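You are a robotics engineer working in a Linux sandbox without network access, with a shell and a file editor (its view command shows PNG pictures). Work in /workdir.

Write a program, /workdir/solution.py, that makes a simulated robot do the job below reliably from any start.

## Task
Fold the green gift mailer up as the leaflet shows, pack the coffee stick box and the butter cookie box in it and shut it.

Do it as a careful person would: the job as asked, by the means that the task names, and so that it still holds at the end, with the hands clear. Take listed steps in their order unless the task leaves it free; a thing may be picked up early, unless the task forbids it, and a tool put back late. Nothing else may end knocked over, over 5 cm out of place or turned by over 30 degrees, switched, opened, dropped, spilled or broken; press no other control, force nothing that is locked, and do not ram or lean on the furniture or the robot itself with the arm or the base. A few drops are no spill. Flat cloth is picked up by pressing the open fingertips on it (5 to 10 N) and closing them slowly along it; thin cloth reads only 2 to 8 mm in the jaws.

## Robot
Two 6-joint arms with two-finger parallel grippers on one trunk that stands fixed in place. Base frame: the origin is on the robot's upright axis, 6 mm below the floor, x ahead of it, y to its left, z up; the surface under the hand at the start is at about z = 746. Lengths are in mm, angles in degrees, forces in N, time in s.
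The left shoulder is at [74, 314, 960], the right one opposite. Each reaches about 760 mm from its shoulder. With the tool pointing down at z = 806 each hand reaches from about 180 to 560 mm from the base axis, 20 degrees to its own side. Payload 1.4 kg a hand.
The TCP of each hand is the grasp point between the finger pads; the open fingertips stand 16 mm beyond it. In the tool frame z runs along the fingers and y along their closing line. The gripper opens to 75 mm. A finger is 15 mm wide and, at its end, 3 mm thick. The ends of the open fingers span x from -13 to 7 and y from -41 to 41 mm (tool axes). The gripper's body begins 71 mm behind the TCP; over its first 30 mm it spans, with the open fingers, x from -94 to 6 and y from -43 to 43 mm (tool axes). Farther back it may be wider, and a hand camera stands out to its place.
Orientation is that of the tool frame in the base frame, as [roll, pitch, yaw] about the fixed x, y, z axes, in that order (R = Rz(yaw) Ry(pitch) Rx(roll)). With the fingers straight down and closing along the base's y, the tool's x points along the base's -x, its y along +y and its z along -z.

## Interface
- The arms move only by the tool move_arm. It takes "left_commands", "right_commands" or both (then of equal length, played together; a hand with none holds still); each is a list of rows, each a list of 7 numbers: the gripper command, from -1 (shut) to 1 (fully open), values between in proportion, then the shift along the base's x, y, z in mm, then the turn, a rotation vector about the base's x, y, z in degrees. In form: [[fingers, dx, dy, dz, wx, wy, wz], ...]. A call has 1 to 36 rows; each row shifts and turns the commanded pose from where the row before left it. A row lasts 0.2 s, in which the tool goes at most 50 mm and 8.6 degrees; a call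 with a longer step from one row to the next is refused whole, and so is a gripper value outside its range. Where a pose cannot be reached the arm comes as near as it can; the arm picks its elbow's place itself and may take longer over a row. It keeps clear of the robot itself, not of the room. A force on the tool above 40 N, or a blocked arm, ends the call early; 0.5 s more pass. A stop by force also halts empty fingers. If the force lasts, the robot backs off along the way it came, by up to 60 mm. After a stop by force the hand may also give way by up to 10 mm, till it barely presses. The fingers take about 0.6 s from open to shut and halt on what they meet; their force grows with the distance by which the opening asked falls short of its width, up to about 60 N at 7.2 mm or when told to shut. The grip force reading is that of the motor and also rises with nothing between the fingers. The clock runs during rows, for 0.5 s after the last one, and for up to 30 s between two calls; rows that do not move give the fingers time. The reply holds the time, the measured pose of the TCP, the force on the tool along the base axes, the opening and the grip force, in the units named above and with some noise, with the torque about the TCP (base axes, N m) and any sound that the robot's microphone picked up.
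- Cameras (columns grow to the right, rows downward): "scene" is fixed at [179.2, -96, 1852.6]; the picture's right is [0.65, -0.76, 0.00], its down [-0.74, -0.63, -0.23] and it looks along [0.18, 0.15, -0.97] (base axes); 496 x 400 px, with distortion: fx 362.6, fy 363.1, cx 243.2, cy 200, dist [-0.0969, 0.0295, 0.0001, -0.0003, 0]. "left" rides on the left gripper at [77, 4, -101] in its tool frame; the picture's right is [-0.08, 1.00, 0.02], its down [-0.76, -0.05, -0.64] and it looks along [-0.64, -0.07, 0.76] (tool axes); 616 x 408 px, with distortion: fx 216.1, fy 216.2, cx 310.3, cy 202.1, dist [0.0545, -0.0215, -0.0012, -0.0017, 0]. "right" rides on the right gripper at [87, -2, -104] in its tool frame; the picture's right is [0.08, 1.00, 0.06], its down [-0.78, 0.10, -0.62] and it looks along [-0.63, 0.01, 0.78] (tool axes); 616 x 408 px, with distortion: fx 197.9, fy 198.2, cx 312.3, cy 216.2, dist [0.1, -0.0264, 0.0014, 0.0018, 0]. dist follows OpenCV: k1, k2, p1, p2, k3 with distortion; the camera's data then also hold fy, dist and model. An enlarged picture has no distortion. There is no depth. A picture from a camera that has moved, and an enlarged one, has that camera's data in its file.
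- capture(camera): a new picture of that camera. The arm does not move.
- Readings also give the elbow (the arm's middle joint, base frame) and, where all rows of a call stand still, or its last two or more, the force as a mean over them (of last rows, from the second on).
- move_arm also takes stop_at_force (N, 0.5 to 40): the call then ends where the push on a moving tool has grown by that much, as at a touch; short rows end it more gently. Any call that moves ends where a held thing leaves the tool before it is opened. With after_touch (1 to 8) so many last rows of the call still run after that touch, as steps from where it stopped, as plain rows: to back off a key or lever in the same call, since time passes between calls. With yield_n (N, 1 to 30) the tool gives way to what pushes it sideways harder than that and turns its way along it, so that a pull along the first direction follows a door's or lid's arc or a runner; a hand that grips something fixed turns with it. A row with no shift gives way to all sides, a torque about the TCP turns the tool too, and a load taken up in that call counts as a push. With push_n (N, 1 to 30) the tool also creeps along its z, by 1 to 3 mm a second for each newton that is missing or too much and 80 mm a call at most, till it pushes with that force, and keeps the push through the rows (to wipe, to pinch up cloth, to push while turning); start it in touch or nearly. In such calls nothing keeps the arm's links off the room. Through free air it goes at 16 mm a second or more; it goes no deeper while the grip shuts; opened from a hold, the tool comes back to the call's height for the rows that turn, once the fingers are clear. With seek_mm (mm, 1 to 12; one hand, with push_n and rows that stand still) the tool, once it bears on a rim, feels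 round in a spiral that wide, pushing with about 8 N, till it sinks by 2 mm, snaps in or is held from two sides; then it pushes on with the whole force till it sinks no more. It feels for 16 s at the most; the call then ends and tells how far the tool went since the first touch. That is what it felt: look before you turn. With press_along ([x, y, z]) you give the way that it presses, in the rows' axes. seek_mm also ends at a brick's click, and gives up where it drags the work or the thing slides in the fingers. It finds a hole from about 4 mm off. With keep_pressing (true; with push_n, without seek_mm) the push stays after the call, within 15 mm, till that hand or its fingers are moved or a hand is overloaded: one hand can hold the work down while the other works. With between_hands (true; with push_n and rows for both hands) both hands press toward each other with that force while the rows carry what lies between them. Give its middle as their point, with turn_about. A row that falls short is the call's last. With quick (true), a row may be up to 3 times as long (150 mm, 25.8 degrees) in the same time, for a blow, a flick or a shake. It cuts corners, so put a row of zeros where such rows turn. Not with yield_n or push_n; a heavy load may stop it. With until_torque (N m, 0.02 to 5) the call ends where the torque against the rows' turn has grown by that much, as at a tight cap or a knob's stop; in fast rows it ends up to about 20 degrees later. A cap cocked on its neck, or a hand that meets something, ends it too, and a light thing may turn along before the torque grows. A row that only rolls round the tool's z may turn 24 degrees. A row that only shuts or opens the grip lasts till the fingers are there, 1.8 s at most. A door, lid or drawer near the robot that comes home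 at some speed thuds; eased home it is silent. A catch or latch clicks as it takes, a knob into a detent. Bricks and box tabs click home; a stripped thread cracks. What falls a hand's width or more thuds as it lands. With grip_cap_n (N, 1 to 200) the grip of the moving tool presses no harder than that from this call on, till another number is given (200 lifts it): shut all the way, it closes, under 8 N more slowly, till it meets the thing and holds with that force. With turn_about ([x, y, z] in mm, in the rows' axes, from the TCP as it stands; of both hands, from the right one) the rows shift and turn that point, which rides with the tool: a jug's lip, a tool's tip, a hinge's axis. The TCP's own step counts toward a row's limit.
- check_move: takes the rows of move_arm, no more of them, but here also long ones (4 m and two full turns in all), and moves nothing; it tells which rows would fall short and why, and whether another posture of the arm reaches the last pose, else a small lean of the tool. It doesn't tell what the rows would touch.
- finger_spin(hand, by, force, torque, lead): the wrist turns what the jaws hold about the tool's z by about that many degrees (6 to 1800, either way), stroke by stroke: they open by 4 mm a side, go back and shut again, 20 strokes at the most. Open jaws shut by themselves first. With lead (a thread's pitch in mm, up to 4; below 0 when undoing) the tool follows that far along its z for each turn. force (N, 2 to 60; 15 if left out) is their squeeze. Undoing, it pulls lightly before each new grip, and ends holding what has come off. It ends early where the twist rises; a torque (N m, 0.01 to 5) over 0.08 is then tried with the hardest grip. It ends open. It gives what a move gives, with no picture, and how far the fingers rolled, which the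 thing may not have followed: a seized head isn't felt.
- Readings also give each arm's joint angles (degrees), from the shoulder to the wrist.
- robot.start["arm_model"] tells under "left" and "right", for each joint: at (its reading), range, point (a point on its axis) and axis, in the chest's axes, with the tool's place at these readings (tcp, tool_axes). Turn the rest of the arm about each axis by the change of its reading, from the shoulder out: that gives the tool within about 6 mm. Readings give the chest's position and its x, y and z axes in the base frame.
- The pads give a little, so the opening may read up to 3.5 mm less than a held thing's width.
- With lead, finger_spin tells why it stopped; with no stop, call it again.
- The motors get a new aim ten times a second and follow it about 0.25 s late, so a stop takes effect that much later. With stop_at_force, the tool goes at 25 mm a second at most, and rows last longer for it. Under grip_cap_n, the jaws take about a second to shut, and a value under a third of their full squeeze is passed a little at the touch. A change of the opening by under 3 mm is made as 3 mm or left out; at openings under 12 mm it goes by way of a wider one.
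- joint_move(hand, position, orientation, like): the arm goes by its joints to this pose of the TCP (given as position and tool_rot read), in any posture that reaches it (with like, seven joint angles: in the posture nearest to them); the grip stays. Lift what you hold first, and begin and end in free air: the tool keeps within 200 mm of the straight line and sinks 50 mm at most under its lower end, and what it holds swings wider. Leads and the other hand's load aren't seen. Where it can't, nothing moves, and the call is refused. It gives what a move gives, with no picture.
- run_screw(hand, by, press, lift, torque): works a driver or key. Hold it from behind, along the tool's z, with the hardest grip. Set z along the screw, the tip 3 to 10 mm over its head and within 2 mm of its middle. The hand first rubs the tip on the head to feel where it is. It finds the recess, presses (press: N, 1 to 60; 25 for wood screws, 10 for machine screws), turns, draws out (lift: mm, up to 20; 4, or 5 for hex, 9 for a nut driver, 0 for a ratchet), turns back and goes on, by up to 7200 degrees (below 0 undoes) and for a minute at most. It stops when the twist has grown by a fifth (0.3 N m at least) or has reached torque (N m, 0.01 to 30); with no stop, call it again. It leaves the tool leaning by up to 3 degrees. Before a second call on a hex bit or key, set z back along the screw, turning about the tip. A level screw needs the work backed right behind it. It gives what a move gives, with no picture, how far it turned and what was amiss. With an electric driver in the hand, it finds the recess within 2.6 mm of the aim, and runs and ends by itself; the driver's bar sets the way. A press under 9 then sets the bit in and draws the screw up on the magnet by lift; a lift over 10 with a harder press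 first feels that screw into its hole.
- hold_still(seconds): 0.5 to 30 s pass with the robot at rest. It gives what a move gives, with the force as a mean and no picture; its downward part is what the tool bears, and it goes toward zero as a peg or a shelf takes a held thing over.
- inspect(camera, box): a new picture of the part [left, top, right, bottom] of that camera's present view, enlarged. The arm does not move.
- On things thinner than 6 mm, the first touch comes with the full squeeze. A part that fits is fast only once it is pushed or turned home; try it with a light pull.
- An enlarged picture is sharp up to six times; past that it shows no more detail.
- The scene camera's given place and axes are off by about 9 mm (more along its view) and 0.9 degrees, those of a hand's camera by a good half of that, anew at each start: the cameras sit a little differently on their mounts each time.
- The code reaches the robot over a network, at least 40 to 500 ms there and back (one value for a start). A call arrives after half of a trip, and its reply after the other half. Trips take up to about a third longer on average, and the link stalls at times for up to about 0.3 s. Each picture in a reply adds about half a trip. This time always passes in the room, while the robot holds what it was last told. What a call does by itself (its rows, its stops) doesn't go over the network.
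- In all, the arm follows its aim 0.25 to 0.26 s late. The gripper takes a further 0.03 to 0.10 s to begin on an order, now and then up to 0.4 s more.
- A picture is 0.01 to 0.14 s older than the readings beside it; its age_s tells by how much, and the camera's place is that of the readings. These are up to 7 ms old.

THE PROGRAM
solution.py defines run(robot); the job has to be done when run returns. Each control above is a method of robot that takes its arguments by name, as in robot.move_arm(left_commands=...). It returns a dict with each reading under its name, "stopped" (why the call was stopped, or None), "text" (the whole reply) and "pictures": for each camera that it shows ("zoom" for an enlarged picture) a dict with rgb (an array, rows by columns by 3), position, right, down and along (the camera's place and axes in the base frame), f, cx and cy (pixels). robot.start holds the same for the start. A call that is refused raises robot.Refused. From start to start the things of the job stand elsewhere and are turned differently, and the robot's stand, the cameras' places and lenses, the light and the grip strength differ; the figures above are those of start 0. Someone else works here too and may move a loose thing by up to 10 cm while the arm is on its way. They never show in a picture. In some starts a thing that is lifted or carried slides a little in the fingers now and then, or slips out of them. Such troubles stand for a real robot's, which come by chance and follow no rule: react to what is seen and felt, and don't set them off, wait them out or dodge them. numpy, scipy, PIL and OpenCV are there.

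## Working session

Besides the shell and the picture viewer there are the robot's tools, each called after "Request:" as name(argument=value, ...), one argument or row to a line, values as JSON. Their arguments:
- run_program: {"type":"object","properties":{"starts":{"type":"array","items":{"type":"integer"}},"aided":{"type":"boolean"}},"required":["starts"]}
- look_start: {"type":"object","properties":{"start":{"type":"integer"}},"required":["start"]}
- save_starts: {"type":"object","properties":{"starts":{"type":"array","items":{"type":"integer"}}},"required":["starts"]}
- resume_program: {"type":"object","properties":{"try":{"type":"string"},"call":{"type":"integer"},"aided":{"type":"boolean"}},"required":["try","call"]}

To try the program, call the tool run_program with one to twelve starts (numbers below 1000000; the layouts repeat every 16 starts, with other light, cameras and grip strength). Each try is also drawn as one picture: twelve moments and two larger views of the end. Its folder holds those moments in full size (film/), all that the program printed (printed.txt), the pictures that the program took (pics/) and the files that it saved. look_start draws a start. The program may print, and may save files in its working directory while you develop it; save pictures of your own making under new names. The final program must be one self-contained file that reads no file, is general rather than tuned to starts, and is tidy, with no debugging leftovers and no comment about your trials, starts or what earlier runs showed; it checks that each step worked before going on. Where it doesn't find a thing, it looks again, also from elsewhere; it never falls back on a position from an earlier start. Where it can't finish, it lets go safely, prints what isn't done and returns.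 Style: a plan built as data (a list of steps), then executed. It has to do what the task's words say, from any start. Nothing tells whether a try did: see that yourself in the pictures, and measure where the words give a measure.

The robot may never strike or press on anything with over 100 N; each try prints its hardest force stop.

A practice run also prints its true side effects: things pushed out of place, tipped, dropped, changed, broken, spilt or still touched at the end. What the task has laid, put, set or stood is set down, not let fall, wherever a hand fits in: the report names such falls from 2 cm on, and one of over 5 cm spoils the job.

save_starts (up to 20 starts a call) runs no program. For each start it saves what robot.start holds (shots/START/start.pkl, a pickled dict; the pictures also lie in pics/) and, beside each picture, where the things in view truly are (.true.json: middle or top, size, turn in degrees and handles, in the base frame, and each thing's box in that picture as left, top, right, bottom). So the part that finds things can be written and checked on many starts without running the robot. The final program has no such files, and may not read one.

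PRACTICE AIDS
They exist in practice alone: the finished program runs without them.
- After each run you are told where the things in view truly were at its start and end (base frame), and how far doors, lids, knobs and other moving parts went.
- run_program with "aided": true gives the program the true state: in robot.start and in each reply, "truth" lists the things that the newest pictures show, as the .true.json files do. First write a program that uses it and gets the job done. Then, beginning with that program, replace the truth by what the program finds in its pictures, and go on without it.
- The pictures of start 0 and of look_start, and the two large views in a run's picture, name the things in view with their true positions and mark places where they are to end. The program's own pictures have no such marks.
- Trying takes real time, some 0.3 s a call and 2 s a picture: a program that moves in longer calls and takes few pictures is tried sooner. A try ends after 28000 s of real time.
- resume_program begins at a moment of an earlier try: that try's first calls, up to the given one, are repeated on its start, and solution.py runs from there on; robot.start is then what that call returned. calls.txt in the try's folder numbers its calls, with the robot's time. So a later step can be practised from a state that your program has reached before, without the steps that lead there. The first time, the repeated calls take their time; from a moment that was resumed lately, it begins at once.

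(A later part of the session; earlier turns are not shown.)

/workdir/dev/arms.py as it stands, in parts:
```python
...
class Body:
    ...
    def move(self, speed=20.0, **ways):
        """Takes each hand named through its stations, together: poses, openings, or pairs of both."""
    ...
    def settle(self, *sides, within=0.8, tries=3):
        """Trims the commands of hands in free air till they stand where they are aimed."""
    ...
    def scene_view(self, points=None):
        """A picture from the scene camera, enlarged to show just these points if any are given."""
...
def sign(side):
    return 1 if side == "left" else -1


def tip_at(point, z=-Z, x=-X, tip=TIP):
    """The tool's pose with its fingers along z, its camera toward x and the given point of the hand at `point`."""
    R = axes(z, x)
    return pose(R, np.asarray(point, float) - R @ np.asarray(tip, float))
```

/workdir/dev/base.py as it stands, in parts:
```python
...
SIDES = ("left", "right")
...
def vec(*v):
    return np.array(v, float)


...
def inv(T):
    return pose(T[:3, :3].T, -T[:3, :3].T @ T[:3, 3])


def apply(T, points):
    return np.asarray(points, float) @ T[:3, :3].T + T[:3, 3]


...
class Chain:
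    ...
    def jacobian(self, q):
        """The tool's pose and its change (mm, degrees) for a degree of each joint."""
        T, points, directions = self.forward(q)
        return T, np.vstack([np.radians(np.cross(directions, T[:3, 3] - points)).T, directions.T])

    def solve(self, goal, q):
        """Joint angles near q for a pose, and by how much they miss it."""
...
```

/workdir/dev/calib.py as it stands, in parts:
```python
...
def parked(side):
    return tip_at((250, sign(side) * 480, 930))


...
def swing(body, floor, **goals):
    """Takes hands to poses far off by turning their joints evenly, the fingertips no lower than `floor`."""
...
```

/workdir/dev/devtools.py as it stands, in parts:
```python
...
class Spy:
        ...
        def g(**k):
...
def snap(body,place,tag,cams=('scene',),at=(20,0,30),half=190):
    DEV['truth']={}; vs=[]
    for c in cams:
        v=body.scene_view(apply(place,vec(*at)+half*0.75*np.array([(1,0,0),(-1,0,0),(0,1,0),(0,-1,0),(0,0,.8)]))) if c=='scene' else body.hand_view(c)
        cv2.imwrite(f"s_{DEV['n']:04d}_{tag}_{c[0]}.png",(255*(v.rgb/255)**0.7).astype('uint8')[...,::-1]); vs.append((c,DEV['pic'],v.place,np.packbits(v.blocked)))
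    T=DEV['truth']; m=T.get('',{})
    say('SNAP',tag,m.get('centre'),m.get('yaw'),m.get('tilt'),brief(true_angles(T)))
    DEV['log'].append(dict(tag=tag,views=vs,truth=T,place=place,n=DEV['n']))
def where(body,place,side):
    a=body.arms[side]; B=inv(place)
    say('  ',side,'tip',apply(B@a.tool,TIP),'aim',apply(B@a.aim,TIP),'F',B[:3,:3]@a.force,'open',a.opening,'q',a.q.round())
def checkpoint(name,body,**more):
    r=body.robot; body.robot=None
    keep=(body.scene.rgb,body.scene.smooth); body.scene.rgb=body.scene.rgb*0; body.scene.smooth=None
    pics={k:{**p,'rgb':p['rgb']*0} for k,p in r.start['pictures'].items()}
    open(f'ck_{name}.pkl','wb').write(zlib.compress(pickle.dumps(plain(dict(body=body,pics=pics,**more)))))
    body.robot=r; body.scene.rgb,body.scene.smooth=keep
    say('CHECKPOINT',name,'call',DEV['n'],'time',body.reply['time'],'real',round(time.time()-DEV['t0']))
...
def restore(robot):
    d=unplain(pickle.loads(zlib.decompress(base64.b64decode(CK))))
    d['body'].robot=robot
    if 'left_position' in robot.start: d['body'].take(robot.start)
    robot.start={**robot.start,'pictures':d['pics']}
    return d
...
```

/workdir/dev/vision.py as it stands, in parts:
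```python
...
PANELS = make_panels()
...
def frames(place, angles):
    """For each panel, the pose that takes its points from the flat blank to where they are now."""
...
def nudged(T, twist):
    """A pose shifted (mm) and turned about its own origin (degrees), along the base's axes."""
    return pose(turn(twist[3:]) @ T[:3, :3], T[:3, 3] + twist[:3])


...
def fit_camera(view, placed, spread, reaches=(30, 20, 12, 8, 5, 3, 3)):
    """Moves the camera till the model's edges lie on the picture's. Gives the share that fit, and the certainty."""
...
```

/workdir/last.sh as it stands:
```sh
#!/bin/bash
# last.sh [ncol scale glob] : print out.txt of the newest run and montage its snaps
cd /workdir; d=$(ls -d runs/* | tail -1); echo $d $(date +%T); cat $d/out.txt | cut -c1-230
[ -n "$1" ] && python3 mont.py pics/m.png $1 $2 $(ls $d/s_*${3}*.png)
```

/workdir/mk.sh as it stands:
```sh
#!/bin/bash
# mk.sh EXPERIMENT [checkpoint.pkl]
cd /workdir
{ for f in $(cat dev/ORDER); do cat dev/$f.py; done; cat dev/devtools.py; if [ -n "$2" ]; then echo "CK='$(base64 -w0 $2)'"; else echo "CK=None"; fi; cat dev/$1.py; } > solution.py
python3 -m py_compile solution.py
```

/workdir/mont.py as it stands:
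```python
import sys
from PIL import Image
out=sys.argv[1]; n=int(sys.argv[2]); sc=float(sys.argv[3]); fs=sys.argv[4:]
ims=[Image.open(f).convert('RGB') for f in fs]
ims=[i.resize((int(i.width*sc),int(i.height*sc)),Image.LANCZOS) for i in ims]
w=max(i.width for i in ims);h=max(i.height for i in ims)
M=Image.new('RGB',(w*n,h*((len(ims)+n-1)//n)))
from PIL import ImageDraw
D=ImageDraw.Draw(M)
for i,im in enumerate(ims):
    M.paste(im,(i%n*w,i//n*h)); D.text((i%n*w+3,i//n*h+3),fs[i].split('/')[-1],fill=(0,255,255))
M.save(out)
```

View /workdir/pics/m.png

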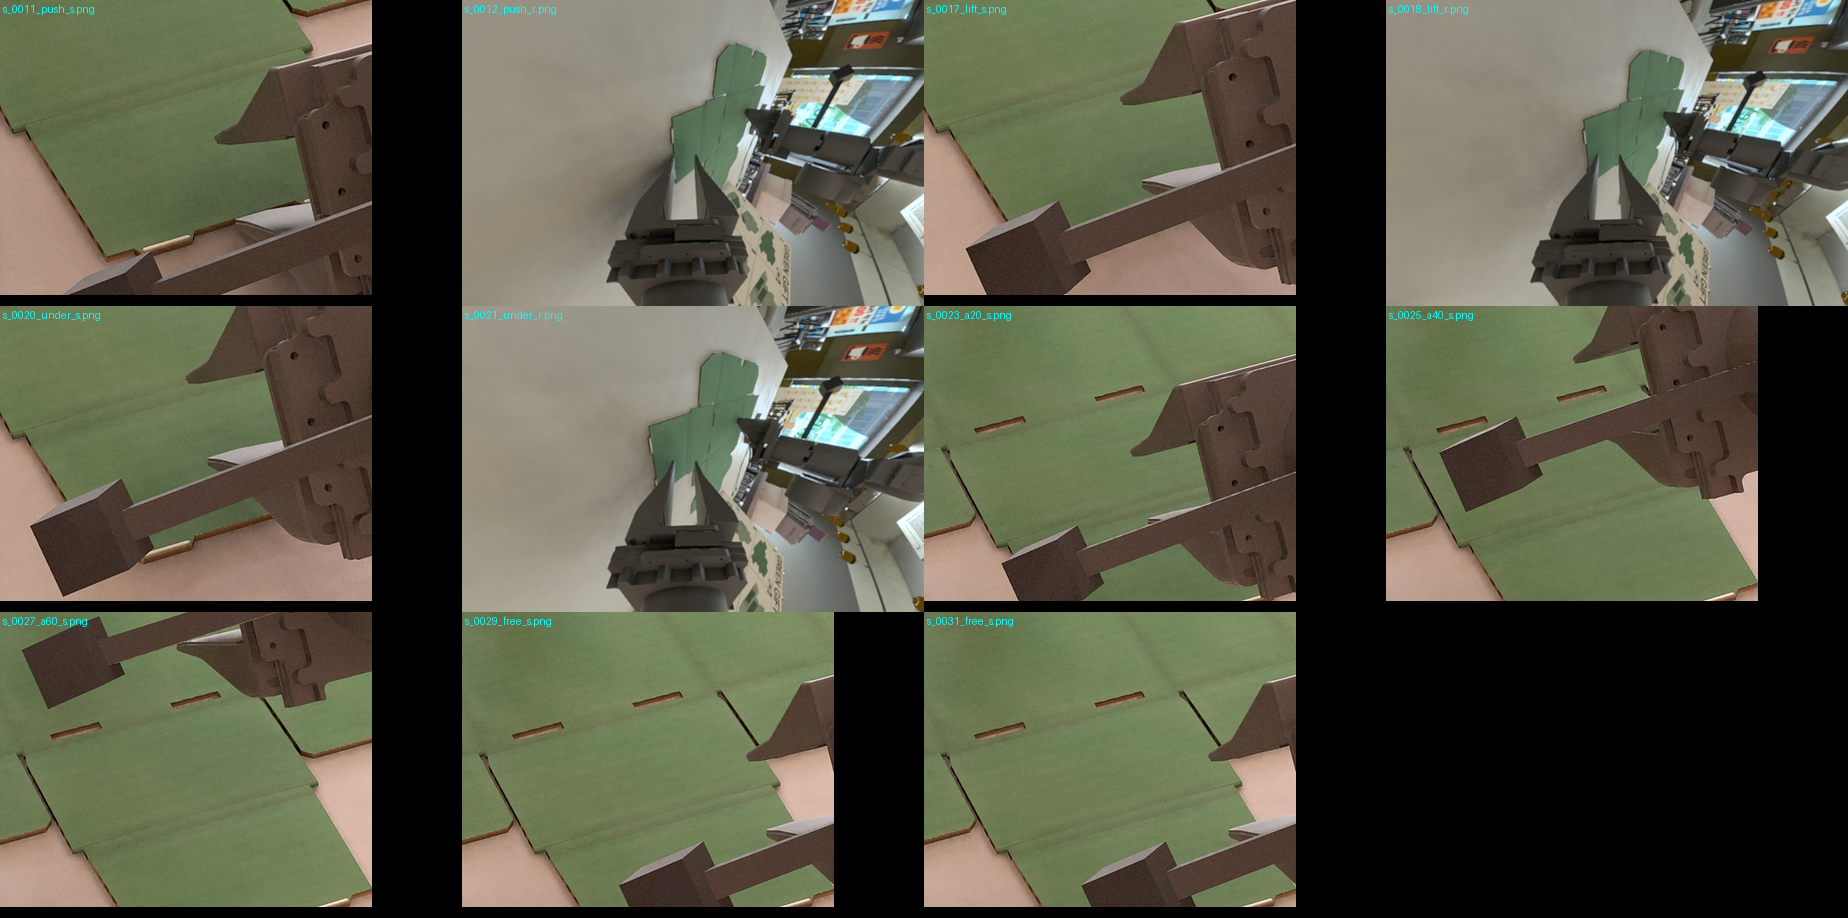

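```bash
cd /workdir; cat >> dev/devtools.py <<'E'
def refit(body,place):
    v=body.scene_view(apply(place, np.vstack([panel.outline for panel in PANELS.values()]))); g=v.place
    fit_camera(v, frames(place, {}), [60, 60, .01, 0.01, 0.01, 4])
    return g@inv(v.place)@place
E
cat > dev/e4.py <<'E'
def main(robot):
    d=restore(robot); body=d['body']; place=d['place']
    H=lambda z,y=0: place@tip_at((0,60+y,z),x=(-1,.5,0))
    def N(y,z,gap=25,x=0):
        zz=vec(0,math.sin(math.radians(tilt)),-math.cos(math.radians(tilt)))
        return place@tip_at((x,y,z),zz,-X,(0,-(gap/2+1.1),16))
    tilt=30
    swing(body,850,left=(H(40),0),right=(N(-232,40),25))
    for tilt,push in ((30,12),(12,12),(30,25),(60,25)):
        body.move(left=[H(5)],right=[N(-235,30),N(-232,8)]); body.settle(*SIDES)
        body.move(5,left=[H(-35)],right=[N(-226,-5)]); where(body,place,'right')
        body.move(3,left=[H(-35),H(-35,-push*.7)],right=[N(-216,-4),N(-216+push,-3)]); where(body,place,'right'); where(body,place,'left')
        snap(body,place,'push',('scene',),at=(0,-190,0),half=60)
        body.move(1.5,right=[N(-216+push,15)]); where(body,place,'right')
        snap(body,place,'lift',('scene',),at=(0,-190,0),half=60)
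        body.move(10,left=[H(-35),H(20)],right=[N(-216,30),N(-245,30)])
        place=refit(body,place)
        snap(body,place,'free',('scene',),at=(0,-190,0),half=60)
E
./mk.sh e4 runs/007_start15/ck_cal.pkl
```

```text
(no output)
```

Request:
resume_program(
  try="007_start15",
  call=76,
  aided=true,
)

```text
start 15: the program ran to its end; ended at 150 s after 48 calls; force stops 0; side effects: the hand isn't clear of gift mailer; picture: runs/009_start15/film.png
truly, at the start (base frame, mm): green gift mailer middle [372.0, 36.0, 750.0], turned -97.0 degrees; coffee stick box middle [484.0, 309.0, 758.0], turned -63.0 degrees; green gift mailer inside top [376.0, 35.0, 752.0], turned -97.0 degrees; butter cookie box middle [377.0, -385.0, 758.0], turned -45.0 degrees; green gift mailer right wall top middle [353.0, -118.0, 750.0], turned to 0.0 degrees (shut 90.0, open 0.0); green gift mailer right outer wall middle [357.0, -83.0, 750.0], turned to -0.0 degrees (shut 90.0, open 0.0); green gift mailer right front ear middle [275.0, -62.0, 750.0], turned to -0.0 degrees (shut 90.0, open 0.0); green gift mailer right inner wall middle [349.0, -152.0, 750.0], turned to 0.0 degrees (shut 90.0, open 0.0); green gift mailer right back ear middle [442.0, -83.0, 750.0], turned to 0.0 degrees (shut 90.0, open 0.0); green gift mailer front wall middle [287.0, 46.0, 750.0], turned to 0.0 degrees (shut 90.0, open 0.0); green gift mailer back wall middle [457.0, 25.0, 750.0], turned to -0.0 degrees (shut 90.0, open 0.0); green gift mailer right lid wing middle [528.0, -84.0, 750.0], turned to 0.0 degrees (shut 90.0, open 0.0); green gift mailer left front ear middle [302.0, 154.0, 750.0], turned to -0.0 degrees (shut 90.0, open 0.0); green gift mailer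 lid middle [540.0, 15.0, 750.0], turned to -0.0 degrees (shut 90.0, open 0.0); green gift mailer left outer wall middle [386.0, 155.0, 750.0], turned to -0.0 degrees (shut 90.0, open 0.0); green gift mailer left inner wall middle [395.0, 223.0, 750.0], turned to 0.0 degrees (shut 90.0, open 0.0)
truly, at the end (base frame, mm): green gift mailer middle [376.0, 51.0, 750.0], turned -97.0 degrees; coffee stick box middle [484.0, 309.0, 758.0], turned -63.0 degrees; green gift mailer inside top [380.0, 50.0, 752.0], turned -97.0 degrees; butter cookie box middle [377.0, -385.0, 758.0], turned -45.0 degrees; green gift mailer left outer wall middle [391.0, 170.0, 750.0], turned to 0.0 degrees (shut 90.0, open 0.0); green gift mailer right inner wall middle [351.0, -137.0, 751.0], turned to 0.5 degrees (shut 90.0, open 0.0); green gift mailer front wall middle [291.0, 62.0, 750.0], turned to 0.0 degrees (shut 90.0, open 0.0); green gift mailer left front ear middle [306.0, 169.0, 750.0], turned to 0.0 degrees (shut 90.0, open 0.0); green gift mailer back wall middle [461.0, 40.0, 750.0], turned to -0.0 degrees (shut 90.0, open 0.0); green gift mailer left wall top middle [396.0, 204.0, 750.0], turned to -0.0 degrees (shut 90.0, open 0.0); green gift mailer left back ear middle [473.0, 148.0, 750.0], turned to 0.0 degrees (shut 90.0, open 0.0); green gift mailer right wall top middle [356.0, -103.0, 750.0], turned to 0.2 degrees (shut 90.0, open 0.0); green gift mailer left inner wall middle [400.0, 238.0, 750.0], turned to -0.0 degrees (shut 90.0, open 0.0); green gift mailer right outer wall middle [360.0, -68.0, 750.0], turned to 0.0 degrees (shut 90.0, open 0.0); green gift mailer right front ear middle [278.0, -46.0, 750.0], turned to 0.0 degrees (shut 90.0, open 0.0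); green gift mailer right back ear middle [445.0, -68.0, 750.0], turned to 0.0 degrees (shut 90.0, open 0.0)
truly, parts that move: green gift mailer right wall top turns from 90 (shut) to 0 (open) degrees: 0 at the start, 0 to 1.5 on the way, 0.2 at the end; green gift mailer right outer wall turns from 90 (shut) to 0 (open) degrees: -0 at the start, -0 to 3.2 on the way, 0 at the end; green gift mailer right front ear turns from 90 (shut) to 0 (open) degrees: -0 at the start, -0 to -0 on the way, 0 at the end; green gift mailer right inner wall turns from 90 (shut) to 0 (open) degrees: 0 at the start, 0 to 1.2 on the way, 0.5 at the end; green gift mailer right back ear turns from 90 (shut) to 0 (open) degrees: 0 at the start, 0 to 0 on the way, 0 at the end; green gift mailer front wall turns from 90 (shut) to 0 (open) degrees: 0 at the start, 0 to 0 on the way, 0 at the end; green gift mailer back wall turns from 90 (shut) to 0 (open) degrees: -0 at the start, -0 to -0 on the way, -0 at the end; green gift mailer right lid wing turns from 90 (shut) to 0 (open) degrees: 0 at the start, 0 to 0 on the way, 0 at the end
```

```bash
cd /workdir; ./last.sh 6 0.6
```

```text
runs/009_start15 14:09:33
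[5]    right tip [   0.4 -216.4    5.8] aim [  -0.  -214.2    1.8] F [-0.7 -1.7  3.4] open 25.2 q [  4.  33. 122.  22.  61.  12.]
[6]    right tip [   0.7 -204.3    5.6] aim [  -0.  -192.2    3.8] F [-1.1 -7.9  6.9] open 25.2 q [  7.  33. 121.  21.  63.  16.]
[6]    left tip [-0.9 59.1 -4.4] aim [  0.   51.6 -35. ] F [-1.3  2.1 15.5] open 0.0 q [34. 45. 93. 41. 91.  3.]
[7] SNAP push [372.0, 36.0, 750.0] -97.0 0 front=0 back=0 Lfe=0 Lbe=0 Louter=0 Ltop=-0 Linner=-0 Rfe=0 Rbe=0 Router=0 Rtop=0 Rinner=0
[8]    right tip [  -2.3 -195.2   15.8] aim [  -0.  -192.2   21.8] F [ 1.  -0.6 -0.4] open 25.2 q [  8.  31. 121.  23.  62.  16.]
[9] SNAP lift [372.0, 36.0, 750.0] -97.0 0 front=0 back=0 Lfe=0 Lbe=0 Louter=0 Ltop=-0 Linner=-0 Rfe=0 Rbe=0 Router=1 Rtop=-0 Rinner=-0
[12] SNAP free [372.0, 36.0, 750.0] -97.0 0 front=0 back=0 Lfe=0 Lbe=0 Louter=0 Ltop=-0 Linner=-0 Rfe=0 Rbe=0 Router=1 Rtop=-0 Rinner=-0
[17]    right tip [  -1.1 -214.2    1.2] aim [  -0.  -212.7   -2.2] F [-2.7 -3.   5.3] open 25.2 q [ 13.  33. 116.  30.  78.  20.]
[18]    right tip [  -3.  -203.     1.1] aim [  -0.  -190.7   -0.2] F [-2.6 -3.5  1.8] open 25.2 q [ 16.  34. 114.  31.  80.  23.]
[18]    left tip [ 0.1 56.5 -4. ] aim [ -0.   51.6 -35. ] F [-2.2  2.  15.3] open 0.0 q [34. 45. 91. 42. 90.  3.]
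[19] SNAP push [372.0, 36.0, 750.0] -97.0 0 front=0 back=0 Lfe=0 Lbe=0 Louter=0 Ltop=-0 Linner=-0 Rfe=0 Rbe=0 Router=1 Rtop=-0 Rinner=-0
[20]    right tip [  -2.9 -202.9   10. ] aim [  -0.  -190.7   17.8] F [-0.  -3.4 -1.3] open 25.2 q [ 16.  32. 114.  33.  80.  23.]
[21] SNAP lift [372.0, 36.0, 750.0] -97.0 0 front=0 back=0 Lfe=0 Lbe=0 Louter=0 Ltop=-0 Linner=-0 Rfe=0 Rbe=0 Router=3 Rtop=2 Rinner=1
[24] SNAP free [372.0, 36.0, 750.0] -97.0 0 front=0 back=-0 Lfe=0 Lbe=0 Louter=0 Ltop=-0 Linner=-0 Rfe=0 Rbe=0 Router=0 Rtop=1 Rinner=1
[29]    right tip [   0.3 -217.7    5.6] aim [  -0.  -214.2    1.8] F [-2.8 -2.4  4.6] open 25.0 q [  4.  33. 122.  22.  61.  12.]
[30]    right tip [   1.1 -203.4    5.1] aim [  -0.  -179.2    3.8] F [ -0.9 -11.1  11.2] open 25.5 q [  8.  33. 120.  22.  65.  18.]
[30]    left tip [-0.4 57.1 -4.2] aim [ -0.   42.5 -35. ] F [-1.4  3.4 15.7] open 0.0 q [34. 46. 90. 43. 91.  3.]
[31] SNAP push [372.0, 36.0, 750.0] -97.0 0 front=0 back=-0 Lfe=0 Lbe=0 Louter=0 Ltop=-0 Linner=-0 Rfe=0 Rbe=0 Router=0 Rtop=1 Rinner=1
[32]    right tip [   0.9 -203.1    8.4] aim [  -0.  -179.2   21.8] F [ 0.2 -6.3 -1.1] open 25.5 q [  9.  32. 120.  23.  66.  18.]
[33] SNAP lift [372.0, 36.0, 750.0] -97.0 0 front=0 back=0 Lfe=0 Lbe=0 Louter=0 Ltop=-0 Linner=-0 Rfe=0 Rbe=0 Router=1 Rtop=1 Rinner=1
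[36] SNAP free [372.0, 36.0, 750.0] -97.0 0 front=0 back=0 Lfe=0 Lbe=0 Louter=0 Ltop=-0 Linner=-0 Rfe=0 Rbe=0 Router=0 Rtop=1 Rinner=1
[41]    right tip [   1.8 -219.7   11.1] aim [  -0.  -219.2    6.8] F [-0.8 -0.9  3.5] open 25.0 q [ -8.  46. 120.  19.  30.  -2.]
[42]    right tip [   6.5 -194.    11.6] aim [  -0.  -184.2    8.8] F [  0.4 -10.    2.8] open 25.2 q [ -4.  44. 123.   7.  30.   9.]
[42]    left tip [ 3.7 64.1 -4. ] aim [  0.   42.5 -35. ] F [-0.9  3.8 15.3] open 0.0 q [34. 46. 91. 42. 93.  3.]
[43] SNAP push [376.0, 51.0, 750.0] -98.0 0 front=0 back=0 Lfe=0 Lbe=0 Louter=0 Ltop=-0 Linner=-0 Rfe=0 Rbe=0 Router=-0 Rtop=0 Rinner=0
[44]    right tip [   0.3 -185.    19.8] aim [   0.  -184.2   26.8] F [ 0.4  0.4 -2.2] open 25.2 q [ -1.  42. 124.   8.  31.  10.]
[45] SNAP lift [377.0, 51.0, 750.0] -98.0 0 front=0 back=0 Lfe=0 Lbe=0 Louter=0 Ltop=-0 Linner=-0 Rfe=0 Rbe=0 Router=0 Rtop=0 Rinner=0
[48] SNAP free [376.0, 51.0, 750.0] -97.0 0 front=0 back=-0 Lfe=0 Lbe=0 Louter=0 Ltop=-0 Linner=-0 Rfe=0 Rbe=0 Router=0 Rtop=0 Rinner=0
[48] END real 72
```

View /workdir/pics/m.png

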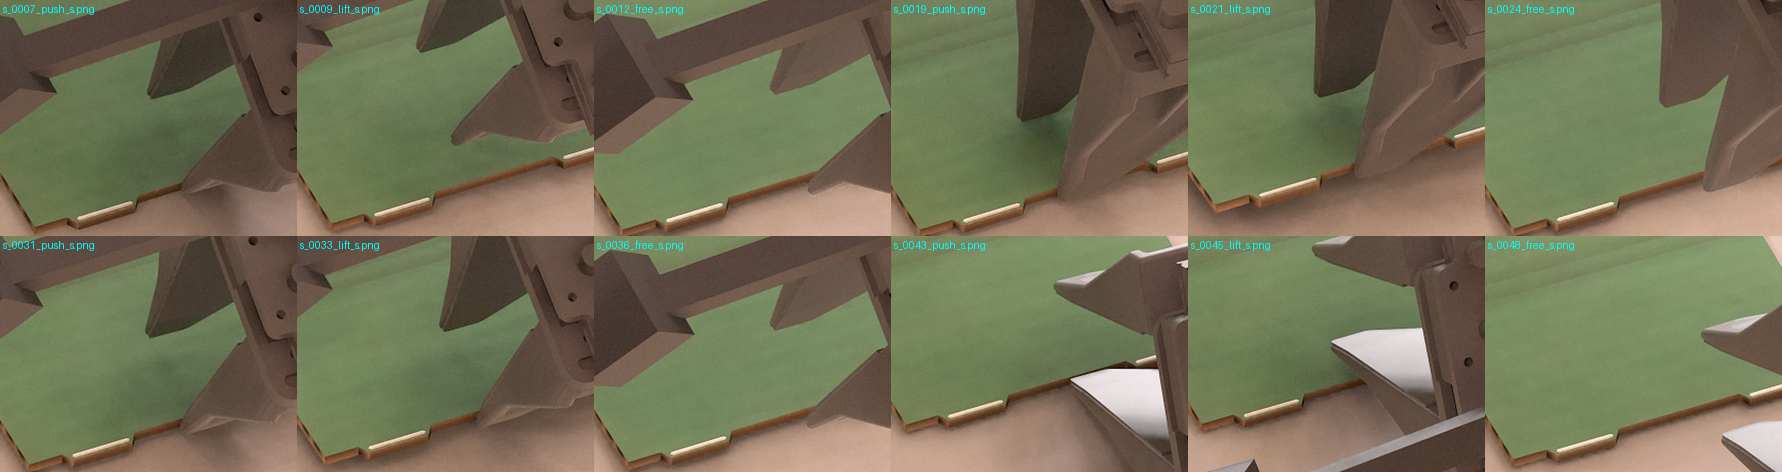

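```bash
cd /workdir; cat > dev/e4.py <<'E'
def sin(a): return math.sin(math.radians(a))
def cos(a): return math.cos(math.radians(a))
def main(robot):
    d=restore(robot); body=d['body']; place=d['place']
    # front wall with right hand, left holds floor
    H=lambda z: place@tip_at((30,50,z),z=(0,-.6,-1),x=(-1,0,0))
    def N(u,z,tilt,gap=25,y=-45):
        return place@tip_at((-54-u,y,z),(sin(tilt),0,-cos(tilt)),-Y,(0,(gap/2+1.1),16))
    def A(a,r,tilt): return N(r*cos(a),r*sin(a)-1.5,tilt)
    swing(body,850,left=(H(40),0),right=(N(72,40,12),25))
    body.move(left=[H(5)],right=[N(69,8,12)]); body.settle(*SIDES)
    body.move(5,left=[H(-35)],right=[N(69,-5,12)]); where(body,place,'right')
    body.move(3,right=[N(51,-4,12)]); where(body,place,'right')
    at=dict(at=(-70,-20,20),half=110)
    for a,r,t in ((10,51,12),(20,51,15),(35,50,20),(50,46,25),(60,46,25)):
        body.move(2,right=[A(a,r,t)]); where(body,place,'right')
        snap(body,place,f'a{a}',('scene',),**at)
    for a in (60,75,90,105,120,135):
        body.move(8,right=[(A(min(a,90),50,10),25),A(a,50,25)]); where(body,place,'right')
        snap(body,place,f'a{a}',('scene','left'),**at)
        body.move(8,right=[A(min(a,90),50,10),A(45,55,0),A(20,75,0)])
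        snap(body,place,f'free',('scene','left'),**at)
    robot.hold_still(seconds=10)
    snap(body,place,f'free',('scene','left'),**at)
    checkpoint('x',body,place=place)
E
./mk.sh e4 runs/007_start15/ck_cal.pkl
```

```text
(no output)
```

Request:
resume_program(
  try="007_start15",
  call=76,
  aided=true,
)

```text
start 15: the program ran to its end; ended at 159 s after 54 calls; force stops 0; side effects: gift mailer is still touched; picture: runs/010_start15/film.png
truly, at the start (base frame, mm): green gift mailer middle [372.0, 36.0, 750.0], turned -97.0 degrees; coffee stick box middle [484.0, 309.0, 758.0], turned -63.0 degrees; green gift mailer inside top [376.0, 35.0, 752.0], turned -97.0 degrees; butter cookie box middle [377.0, -385.0, 758.0], turned -45.0 degrees; green gift mailer right wall top middle [353.0, -118.0, 750.0], turned to 0.0 degrees (shut 90.0, open 0.0); green gift mailer right outer wall middle [357.0, -83.0, 750.0], turned to -0.0 degrees (shut 90.0, open 0.0); green gift mailer right front ear middle [275.0, -62.0, 750.0], turned to -0.0 degrees (shut 90.0, open 0.0); green gift mailer right inner wall middle [349.0, -152.0, 750.0], turned to 0.0 degrees (shut 90.0, open 0.0); green gift mailer right back ear middle [442.0, -83.0, 750.0], turned to 0.0 degrees (shut 90.0, open 0.0); green gift mailer front wall middle [287.0, 46.0, 750.0], turned to 0.0 degrees (shut 90.0, open 0.0); green gift mailer back wall middle [457.0, 25.0, 750.0], turned to -0.0 degrees (shut 90.0, open 0.0); green gift mailer right lid wing middle [528.0, -84.0, 750.0], turned to 0.0 degrees (shut 90.0, open 0.0); green gift mailer left front ear middle [302.0, 154.0, 750.0], turned to -0.0 degrees (shut 90.0, open 0.0); green gift mailer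 lid middle [540.0, 15.0, 750.0], turned to -0.0 degrees (shut 90.0, open 0.0); green gift mailer left outer wall middle [386.0, 155.0, 750.0], turned to -0.0 degrees (shut 90.0, open 0.0); green gift mailer left inner wall middle [395.0, 223.0, 750.0], turned to 0.0 degrees (shut 90.0, open 0.0)
truly, at the end (base frame, mm): green gift mailer middle [375.0, 26.0, 750.0], turned -96.0 degrees; coffee stick box middle [484.0, 309.0, 758.0], turned -63.0 degrees; green gift mailer inside top [379.0, 25.0, 752.0], turned -96.0 degrees; butter cookie box middle [377.0, -385.0, 758.0], turned -45.0 degrees; green gift mailer front wall middle [290.0, 35.0, 751.0], turned to 0.4 degrees (shut 90.0, open 0.0); green gift mailer left outer wall middle [388.0, 145.0, 750.0], turned to 0.0 degrees (shut 90.0, open 0.0); green gift mailer left back ear middle [470.0, 125.0, 750.0], turned to 0.0 degrees (shut 90.0, open 0.0); green gift mailer right front ear middle [280.0, -73.0, 751.0], turned to 0.0 degrees (shut 90.0, open 0.0); green gift mailer back wall middle [460.0, 17.0, 750.0], turned to 0.0 degrees (shut 90.0, open 0.0); green gift mailer left wall top middle [391.0, 180.0, 750.0], turned to -0.0 degrees (shut 90.0, open 0.0); green gift mailer left front ear middle [303.0, 143.0, 751.0], turned to 0.0 degrees (shut 90.0, open 0.0); green gift mailer left inner wall middle [395.0, 214.0, 750.0], turned to -0.0 degrees (shut 90.0, open 0.0); green gift mailer right outer wall middle [362.0, -94.0, 750.0], turned to -0.0 degrees (shut 90.0, open 0.0); green gift mailer left lid wing middle [554.0, 108.0, 750.0], turned to 0.0 degrees (shut 90.0, open 0.0); green gift mailer lid middle [544.0, 8.0, 750.0], turned to -0.0 degrees (shut 90.0, open 0.0); green gift mailer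 right wall top middle [359.0, -128.0, 750.0], turned to 0.0 degrees (shut 90.0, open 0.0)
truly, parts that move: green gift mailer right wall top turns from 90 (shut) to 0 (open) degrees: 0 at the start, 0 to 0 on the way, 0 at the end; green gift mailer right outer wall turns from 90 (shut) to 0 (open) degrees: -0 at the start, -0 to 0.1 on the way, -0 at the end; green gift mailer right front ear turns from 90 (shut) to 0 (open) degrees: -0 at the start, -0 to -0 on the way, 0 at the end; green gift mailer right inner wall turns from 90 (shut) to 0 (open) degrees: 0 at the start, 0 to 0 on the way, 0 at the end; green gift mailer right back ear turns from 90 (shut) to 0 (open) degrees: 0 at the start, 0 to 0 on the way, 0 at the end; green gift mailer front wall turns from 90 (shut) to 0 (open) degrees: 0 at the start, 0 to 0.4 on the way, 0.4 at the end; green gift mailer back wall turns from 90 (shut) to 0 (open) degrees: -0 at the start, -0 to -0 on the way, 0 at the end; green gift mailer right lid wing turns from 90 (shut) to 0 (open) degrees: 0 at the start, 0 to 0 on the way, 0 at the end
```

```bash
cd /workdir; ./last.sh 6 0.6 _s | sed 's/back=.*Rfe/Rfe/; s/Rbe.*//'
```

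```text
runs/010_start15 14:11:51
[4]    right tip [-110.4  -43.5    1.3] aim [-109.7  -45.    -2.2] F [-0.5 -2.1  2.9] open 25.2 q [ 64.  40. 101.  37. 100. -20.]
[5]    right tip [-98.3 -46.1   1.2] aim [-91.7 -45.   -1.2] F [-0.7  1.8  0.5] open 25.2 q [ 62.  41. 100.  38. 100. -22.]
[6]    right tip [-97.1 -47.5   3.4] aim [-90.9 -45.   10.2] F [-1.4  0.1 -1.6] open 25.2 q [ 62.  41. 100.  38. 100. -23.]
[7] SNAP a10 [375.0, 27.0, 750.0] -96.0 0 front=0 Rfe=0 Router=-0 Rtop=0
[8]    right tip [-89.  -47.7  14.5] aim [-88.8 -45.   19.5] F [-0.1 -2.9  0.4] open 25.2 q [ 62.  39. 100.  38. 103. -22.]
[9] SNAP a20 [375.0, 27.0, 750.0] -96.0 0 front=0 Rfe=0 Router=-0 Rtop=0
[10]    right tip [-81.4 -48.2  26.5] aim [-82.2 -45.   31.8] F [ 0.4  0.5 -0.5] open 25.2 q [ 63.  37. 101.  37. 108. -22.]
[11] SNAP a35 [375.0, 26.0, 750.0] -96.0 0 front=0 Rfe=0 Router=-0 Rtop=0
[12]    right tip [-71.1 -48.7  34.8] aim [-71.2 -45.   39.5] F [-0.5 -1.   0.1] open 25.2 q [ 64.  36. 102.  36. 113. -22.]
[13] SNAP a50 [375.0, 26.0, 750.0] -96.0 0 front=0 Rfe=0 Router=0 Rtop=0
[14]    right tip [-66.  -48.3  38.1] aim [-64.7 -45.   44.1] F [-1.3 -2.9  0.1] open 25.2 q [ 63.  36. 102.  36. 113. -22.]
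[15] SNAP a60 [375.0, 26.0, 750.0] -96.0 0 front=0 Rfe=0 Router=0 Rtop=0
[16]    right tip [-65.8 -47.   44.4] aim [-66.7 -45.   47.5] F [ 2.1  5.1 -2. ] open 25.2 q [ 63.  36. 101.  37. 113. -23.]
[18] SNAP a60 [375.0, 26.0, 750.0] -96.0 0 front=0 Rfe=0 Router=0 Rtop=0
[21] SNAP free [375.0, 26.0, 750.0] -96.0 0 front=0 Rfe=0 Router=-0 Rtop=0
[22]    right tip [-54.1 -47.9  48.3] aim [-54.6 -45.   52.5] F [-0.2  1.2  0.1] open 25.2 q [ 61.  36. 100.  38. 112. -24.]
[24] SNAP a75 [375.0, 26.0, 750.0] -96.0 0 front=0 Rfe=0 Router=-0 Rtop=0
[27] SNAP free [375.0, 26.0, 750.0] -96.0 0 front=0 Rfe=0 Router=-0 Rtop=0
[28]    right tip [-40.5 -48.9  50. ] aim [-41.7 -45.   54.2] F [ 2.   5.4 -0.7] open 25.2 q [ 60.  36.  99.  38. 112. -26.]
[30] SNAP a90 [375.0, 26.0, 750.0] -96.0 0 front=0 Rfe=0 Router=-0 Rtop=0
[33] SNAP free [375.0, 26.0, 750.0] -96.0 0 front=0 Rfe=0 Router=-0 Rtop=0
[34]    right tip [-30.2 -49.   48.6] aim [-28.7 -45.   52.5] F [-0.1 -0.   0.2] open 25.2 q [ 58.  37.  97.  38. 112. -28.]
[36] SNAP a105 [375.0, 26.0, 750.0] -96.0 0 front=0 Rfe=0 Router=-0 Rtop=0
[39] SNAP free [375.0, 26.0, 750.0] -96.0 0 front=0 Rfe=0 Router=-0 Rtop=0
[40]    right tip [-16.7 -49.   42.8] aim [-16.7 -45.   47.5] F [ 1.8  5.  -1.6] open 25.2 q [ 57.  39.  97.  36. 112. -29.]
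[42] SNAP a120 [375.0, 26.0, 750.0] -96.0 0 front=0 Rfe=0 
[45] SNAP free [375.0, 26.0, 750.0] -96.0 0 front=0 Rfe=0 Router=-0 Rtop=0
[46]    right tip [ -7.1 -46.5  38.3] aim [ -6.3 -45.   39.6] F [ 0.6 -1.1  0.2] open 25.2 q [ 56.  40.  95.  35. 111. -30.]
[48] SNAP a135 [375.0, 26.0, 750.0] -96.0 0 front=0 Rfe=0 
[51] SNAP free [375.0, 26.0, 750.0] -96.0 0 front=0 Rfe=0 Router=-0 Rtop=0
[54] SNAP free [375.0, 26.0, 750.0] -96.0 0 front=0 Rfe=0 Router=-0 Rtop=0
[54] CHECKPOINT x call 54 time 148.4 real 95
[54] END real 95
```

View /workdir/pics/m.png

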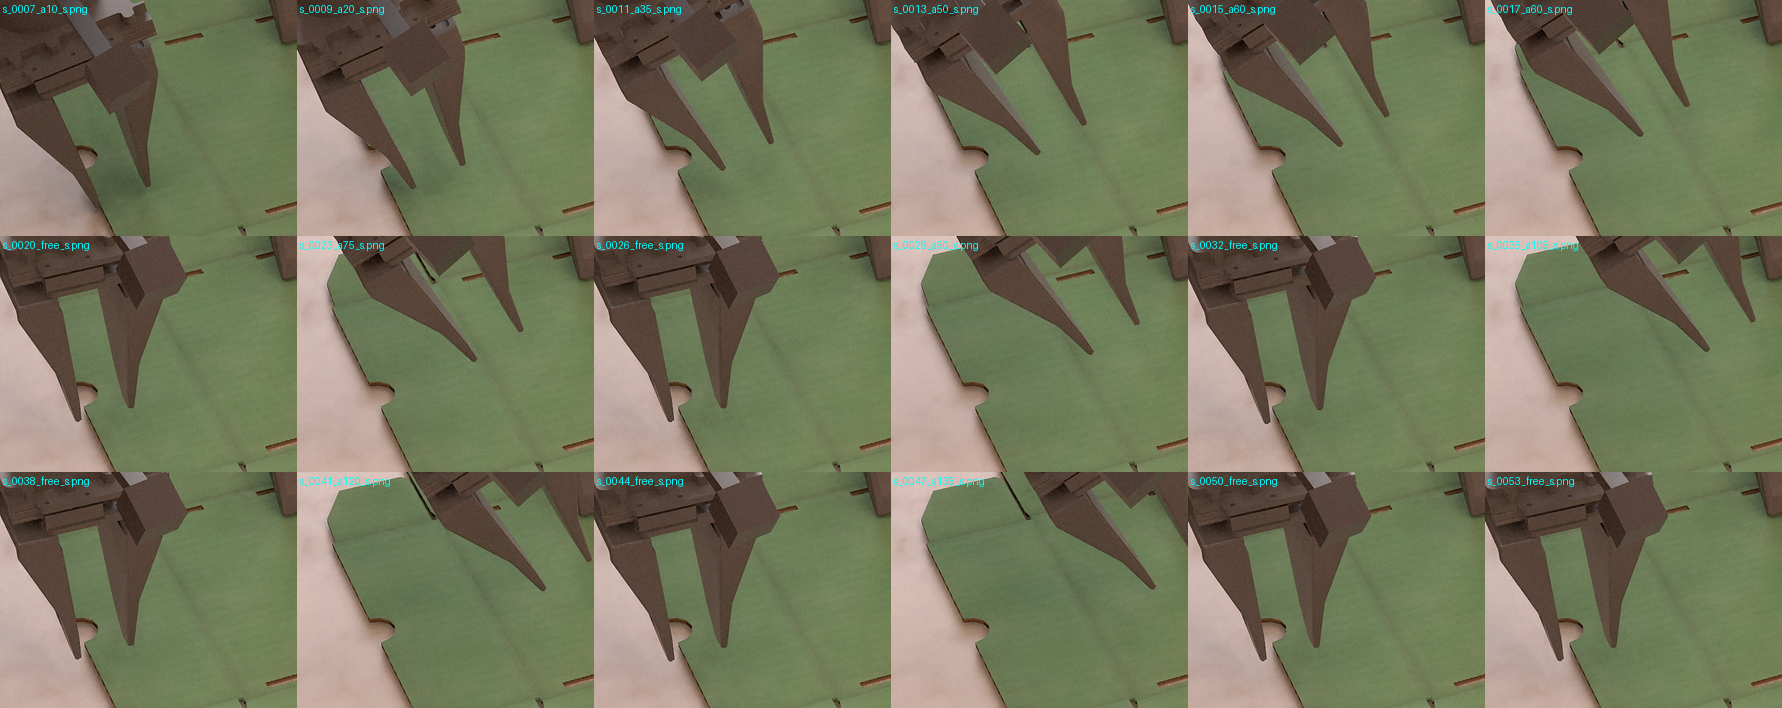

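```bash
cd /workdir; cat > dev/e4.py <<'E'
def main(robot):
    d=restore(robot); body=d['body']; place=d['place']
    rng=np.random.default_rng(0)
    for s in SIDES:
        a=body.arms[s]
        H=lambda z: place@tip_at((0,sign(s)*(40 if s=='left' else 270),z),z=(0,-sign(s)*.3,-1),x=(-1,0,0))
        swing(body,850,**{s:(H(40),0)})
        body.move(10,**{s:[H(-30)]})
        for k in range(30):
            T=nudged(H(-rng.uniform(25,55)),np.r_[rng.uniform(-14,14,2),0,rng.uniform(-3,3,3)])
            body.move(10,**{s:[T,T,T,T]})
            DEV['log'].append((s,a.chain.solve(a.sent,a.q)[0],a.chain.solve(a.reading,a.q)[0],body.reply[s+'_mean force'],body.reply[s+'_ft_torque'],a.chain.jacobian(a.q)[1]))
        body.move(10,**{s:[H(50)]})
        swing(body,850,**{s:(parked(s),0)})
E
./mk.sh e4 runs/007_start15/ck_cal.pkl
```

```text
(no output)
```

Request:
resume_program(
  try="007_start15",
  call=76,
)

```text
start 15: the program ran to its end; ended at 187 s after 54 calls; force stops 1, the hardest at 43 N; side effects: none; picture: runs/011_start15/film.png
truly, at the start (base frame, mm): green gift mailer middle [372.0, 36.0, 750.0], turned -97.0 degrees; coffee stick box middle [484.0, 309.0, 758.0], turned -63.0 degrees; green gift mailer inside top [376.0, 35.0, 752.0], turned -97.0 degrees; butter cookie box middle [377.0, -385.0, 758.0], turned -45.0 degrees; green gift mailer right wall top middle [353.0, -118.0, 750.0], turned to 0.0 degrees (shut 90.0, open 0.0); green gift mailer right outer wall middle [357.0, -83.0, 750.0], turned to -0.0 degrees (shut 90.0, open 0.0); green gift mailer right front ear middle [275.0, -62.0, 750.0], turned to -0.0 degrees (shut 90.0, open 0.0); green gift mailer right inner wall middle [349.0, -152.0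, 750.0], turned to 0.0 degrees (shut 90.0, open 0.0); green gift mailer right back ear middle [442.0, -83.0, 750.0], turned to 0.0 degrees (shut 90.0, open 0.0); green gift mailer front wall middle [287.0, 46.0, 750.0], turned to 0.0 degrees (shut 90.0, open 0.0); green gift mailer back wall middle [457.0, 25.0, 750.0], turned to -0.0 degrees (shut 90.0, open 0.0); green gift mailer right lid wing middle [528.0, -84.0, 750.0], turned to 0.0 degrees (shut 90.0, open 0.0); green gift mailer left front ear middle [302.0, 154.0, 750.0], turned to -0.0 degrees (shut 90.0, open 0.0); green gift mailer lid middle [540.0, 15.0, 750.0], turned to -0.0 degrees (shut 90.0, open 0.0); green gift mailer left outer wall middle [386.0, 155.0, 750.0], turned to -0.0 degrees (shut 90.0, open 0.0); green gift mailer left inner wall middle [395.0, 223.0, 750.0], turned to 0.0 degrees (shut 90.0, open 0.0)
truly, at the end (base frame, mm): green gift mailer middle [376.0, 23.0, 750.0], turned -96.0 degrees; coffee stick box middle [484.0, 309.0, 758.0], turned -63.0 degrees; green gift mailer inside top [380.0, 22.0, 752.0], turned -96.0 degrees; butter cookie box middle [377.0, -385.0, 758.0], turned -45.0 degrees; green gift mailer right inner wall middle [355.0, -165.0, 750.0], turned to -0.0 degrees (shut 90.0, open 0.0); green gift mailer right wall top middle [358.0, -131.0, 750.0], turned to -0.0 degrees (shut 90.0, open 0.0); green gift mailer right outer wall middle [362.0, -96.0, 750.0], turned to 0.0 degrees (shut 90.0, open 0.0); green gift mailer right front ear middle [280.0, -76.0, 750.0], turned to 0.0 degrees (shut 90.0, open 0.0); green gift mailer right back ear middle [447.0, -94.0, 750.0], turned to 0.0 degrees (shut 90.0, open 0.0); green gift mailer right lid wing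 middle [533.0, -95.0, 750.0], turned to 0.0 degrees (shut 90.0, open 0.0); green gift mailer front wall middle [291.0, 32.0, 750.0], turned to 0.0 degrees (shut 90.0, open 0.0); red station plug middle [383.0, -509.0, 754.0], turned 80.0 degrees; green gift mailer back wall middle [461.0, 13.0, 750.0], turned to -0.0 degrees (shut 90.0, open 0.0); yellow station plug middle [377.0, -543.0, 754.0], turned 80.0 degrees; green gift mailer lid middle [544.0, 4.0, 750.0], turned to -0.0 degrees (shut 90.0, open 0.0); green gift mailer left inner wall middle [397.0, 211.0, 750.0], turned to -0.0 degrees (shut 90.0, open 0.0)
truly, parts that move: green gift mailer right wall top turns from 90 (shut) to 0 (open) degrees: 0 at the start, 0 to 0 on the way, -0 at the end; green gift mailer right outer wall turns from 90 (shut) to 0 (open) degrees: -0 at the start, -0 to -0 on the way, 0 at the end; green gift mailer right front ear turns from 90 (shut) to 0 (open) degrees: -0 at the start, -0 to -0 on the way, 0 at the end; green gift mailer right inner wall turns from 90 (shut) to 0 (open) degrees: 0 at the start, 0 to 0 on the way, -0 at the end; green gift mailer right back ear turns from 90 (shut) to 0 (open) degrees: 0 at the start, 0 to 0 on the way, 0 at the end; green gift mailer front wall turns from 90 (shut) to 0 (open) degrees: 0 at the start, 0 to 0 on the way, 0 at the end; green gift mailer back wall turns from 90 (shut) to 0 (open) degrees: -0 at the start, -0 to -0 on the way, -0 at the end; green gift mailer right lid wing turns from 90 (shut) to 0 (open) degrees: 0 at the start, 0 to 0 on the way, 0 at the end
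```

```bash
cd /workdir; ./last.sh; python3 - <<'E'
import pickle,glob,numpy as np
np.set_printoptions(precision=2,suppress=True,linewidth=200)
L=pickle.load(open(sorted(glob.glob('runs/*'))[-1]+'/log.pkl','rb'))
for s in ('left','right'):
    dq=np.array([np.radians(e[1]-e[2]) for e in L if e[0]==s])
    tau=np.array([-(np.degrees(e[5][:3]).T@e[3]/1000+e[5][3:].T@e[4]) for e in L if e[0]==s])
    for j in range(6):
        p=np.polyfit(dq[:,j],tau[:,j],1);print(s,j,p,np.std(tau[:,j]-np.polyval(p,dq[:,j])).round(2),tau[:,j].std().round(2),tau[:,j].mean().round(2))
E
```

```text
runs/011_start15 14:13:46
[54] NOTE stopped in row 3 (right hand): the force on the tool passed its limit at 43 N (the readings are from after the stop); the commanded pose is now the measured one {'stops so far': '1, the hardest at 43 N', 'stopped in row 
[54] Traceback (most recent call last):
  File "solution.py", line 789, in run
    try: main(Spy(robot))
         ~~~~^^^^^^^^^^^^
  File "solution.py", line 808, in main
    body.move(10,**{s:[T,T,T,T]})
    ~~~~~~~~~^^^^^^^^^^^^^^^^^^^^
  File "solution.py", line 502, in move
    self.play({side: path[1:] for side, path in paths.items()})
    ~~~~~~~~~^^^^^^^^^^^^^^^^^^^^^^^^^^^^^^^^^^^^^^^^^^^^^^^^^^
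  File "solution.py", line 480, in play
    raise Trouble(f"a move ended early: {reply['stopped'] or short[0]}")
<run_path>.Trouble: a move ended early: stopped in row 3 (right hand): the force on the tool passed its limit at 43 N (the readings are from after the stop); the commanded pose is now the measured one

[54] END real 84
left 0 [79.71 -0.06] 0.36 1.01 0.88
left 1 [72.69  0.19] 0.65 1.48 5.71
left 2 [72.36  0.38] 0.48 0.88 2.17
left 3 [12.96  0.28] 0.36 0.54 -0.73
left 4 [10.74 -0.05] 0.15 0.33 0.86
left 5 [ 8.72 -0.04] 0.05 0.12 -0.15
right 0 [72.68 -0.07] 0.16 0.97 2.2
right 1 [81.04 -0.6 ] 0.48 1.63 7.14
right 2 [70.63  0.04] 0.42 0.83 2.43
right 3 [10.91 -0.01] 0.31 0.56 -1.82
right 4 [13.49 -0.23] 0.14 0.46 0.41
right 5 [11.83  0.08] 0.06 0.14 0.02
```

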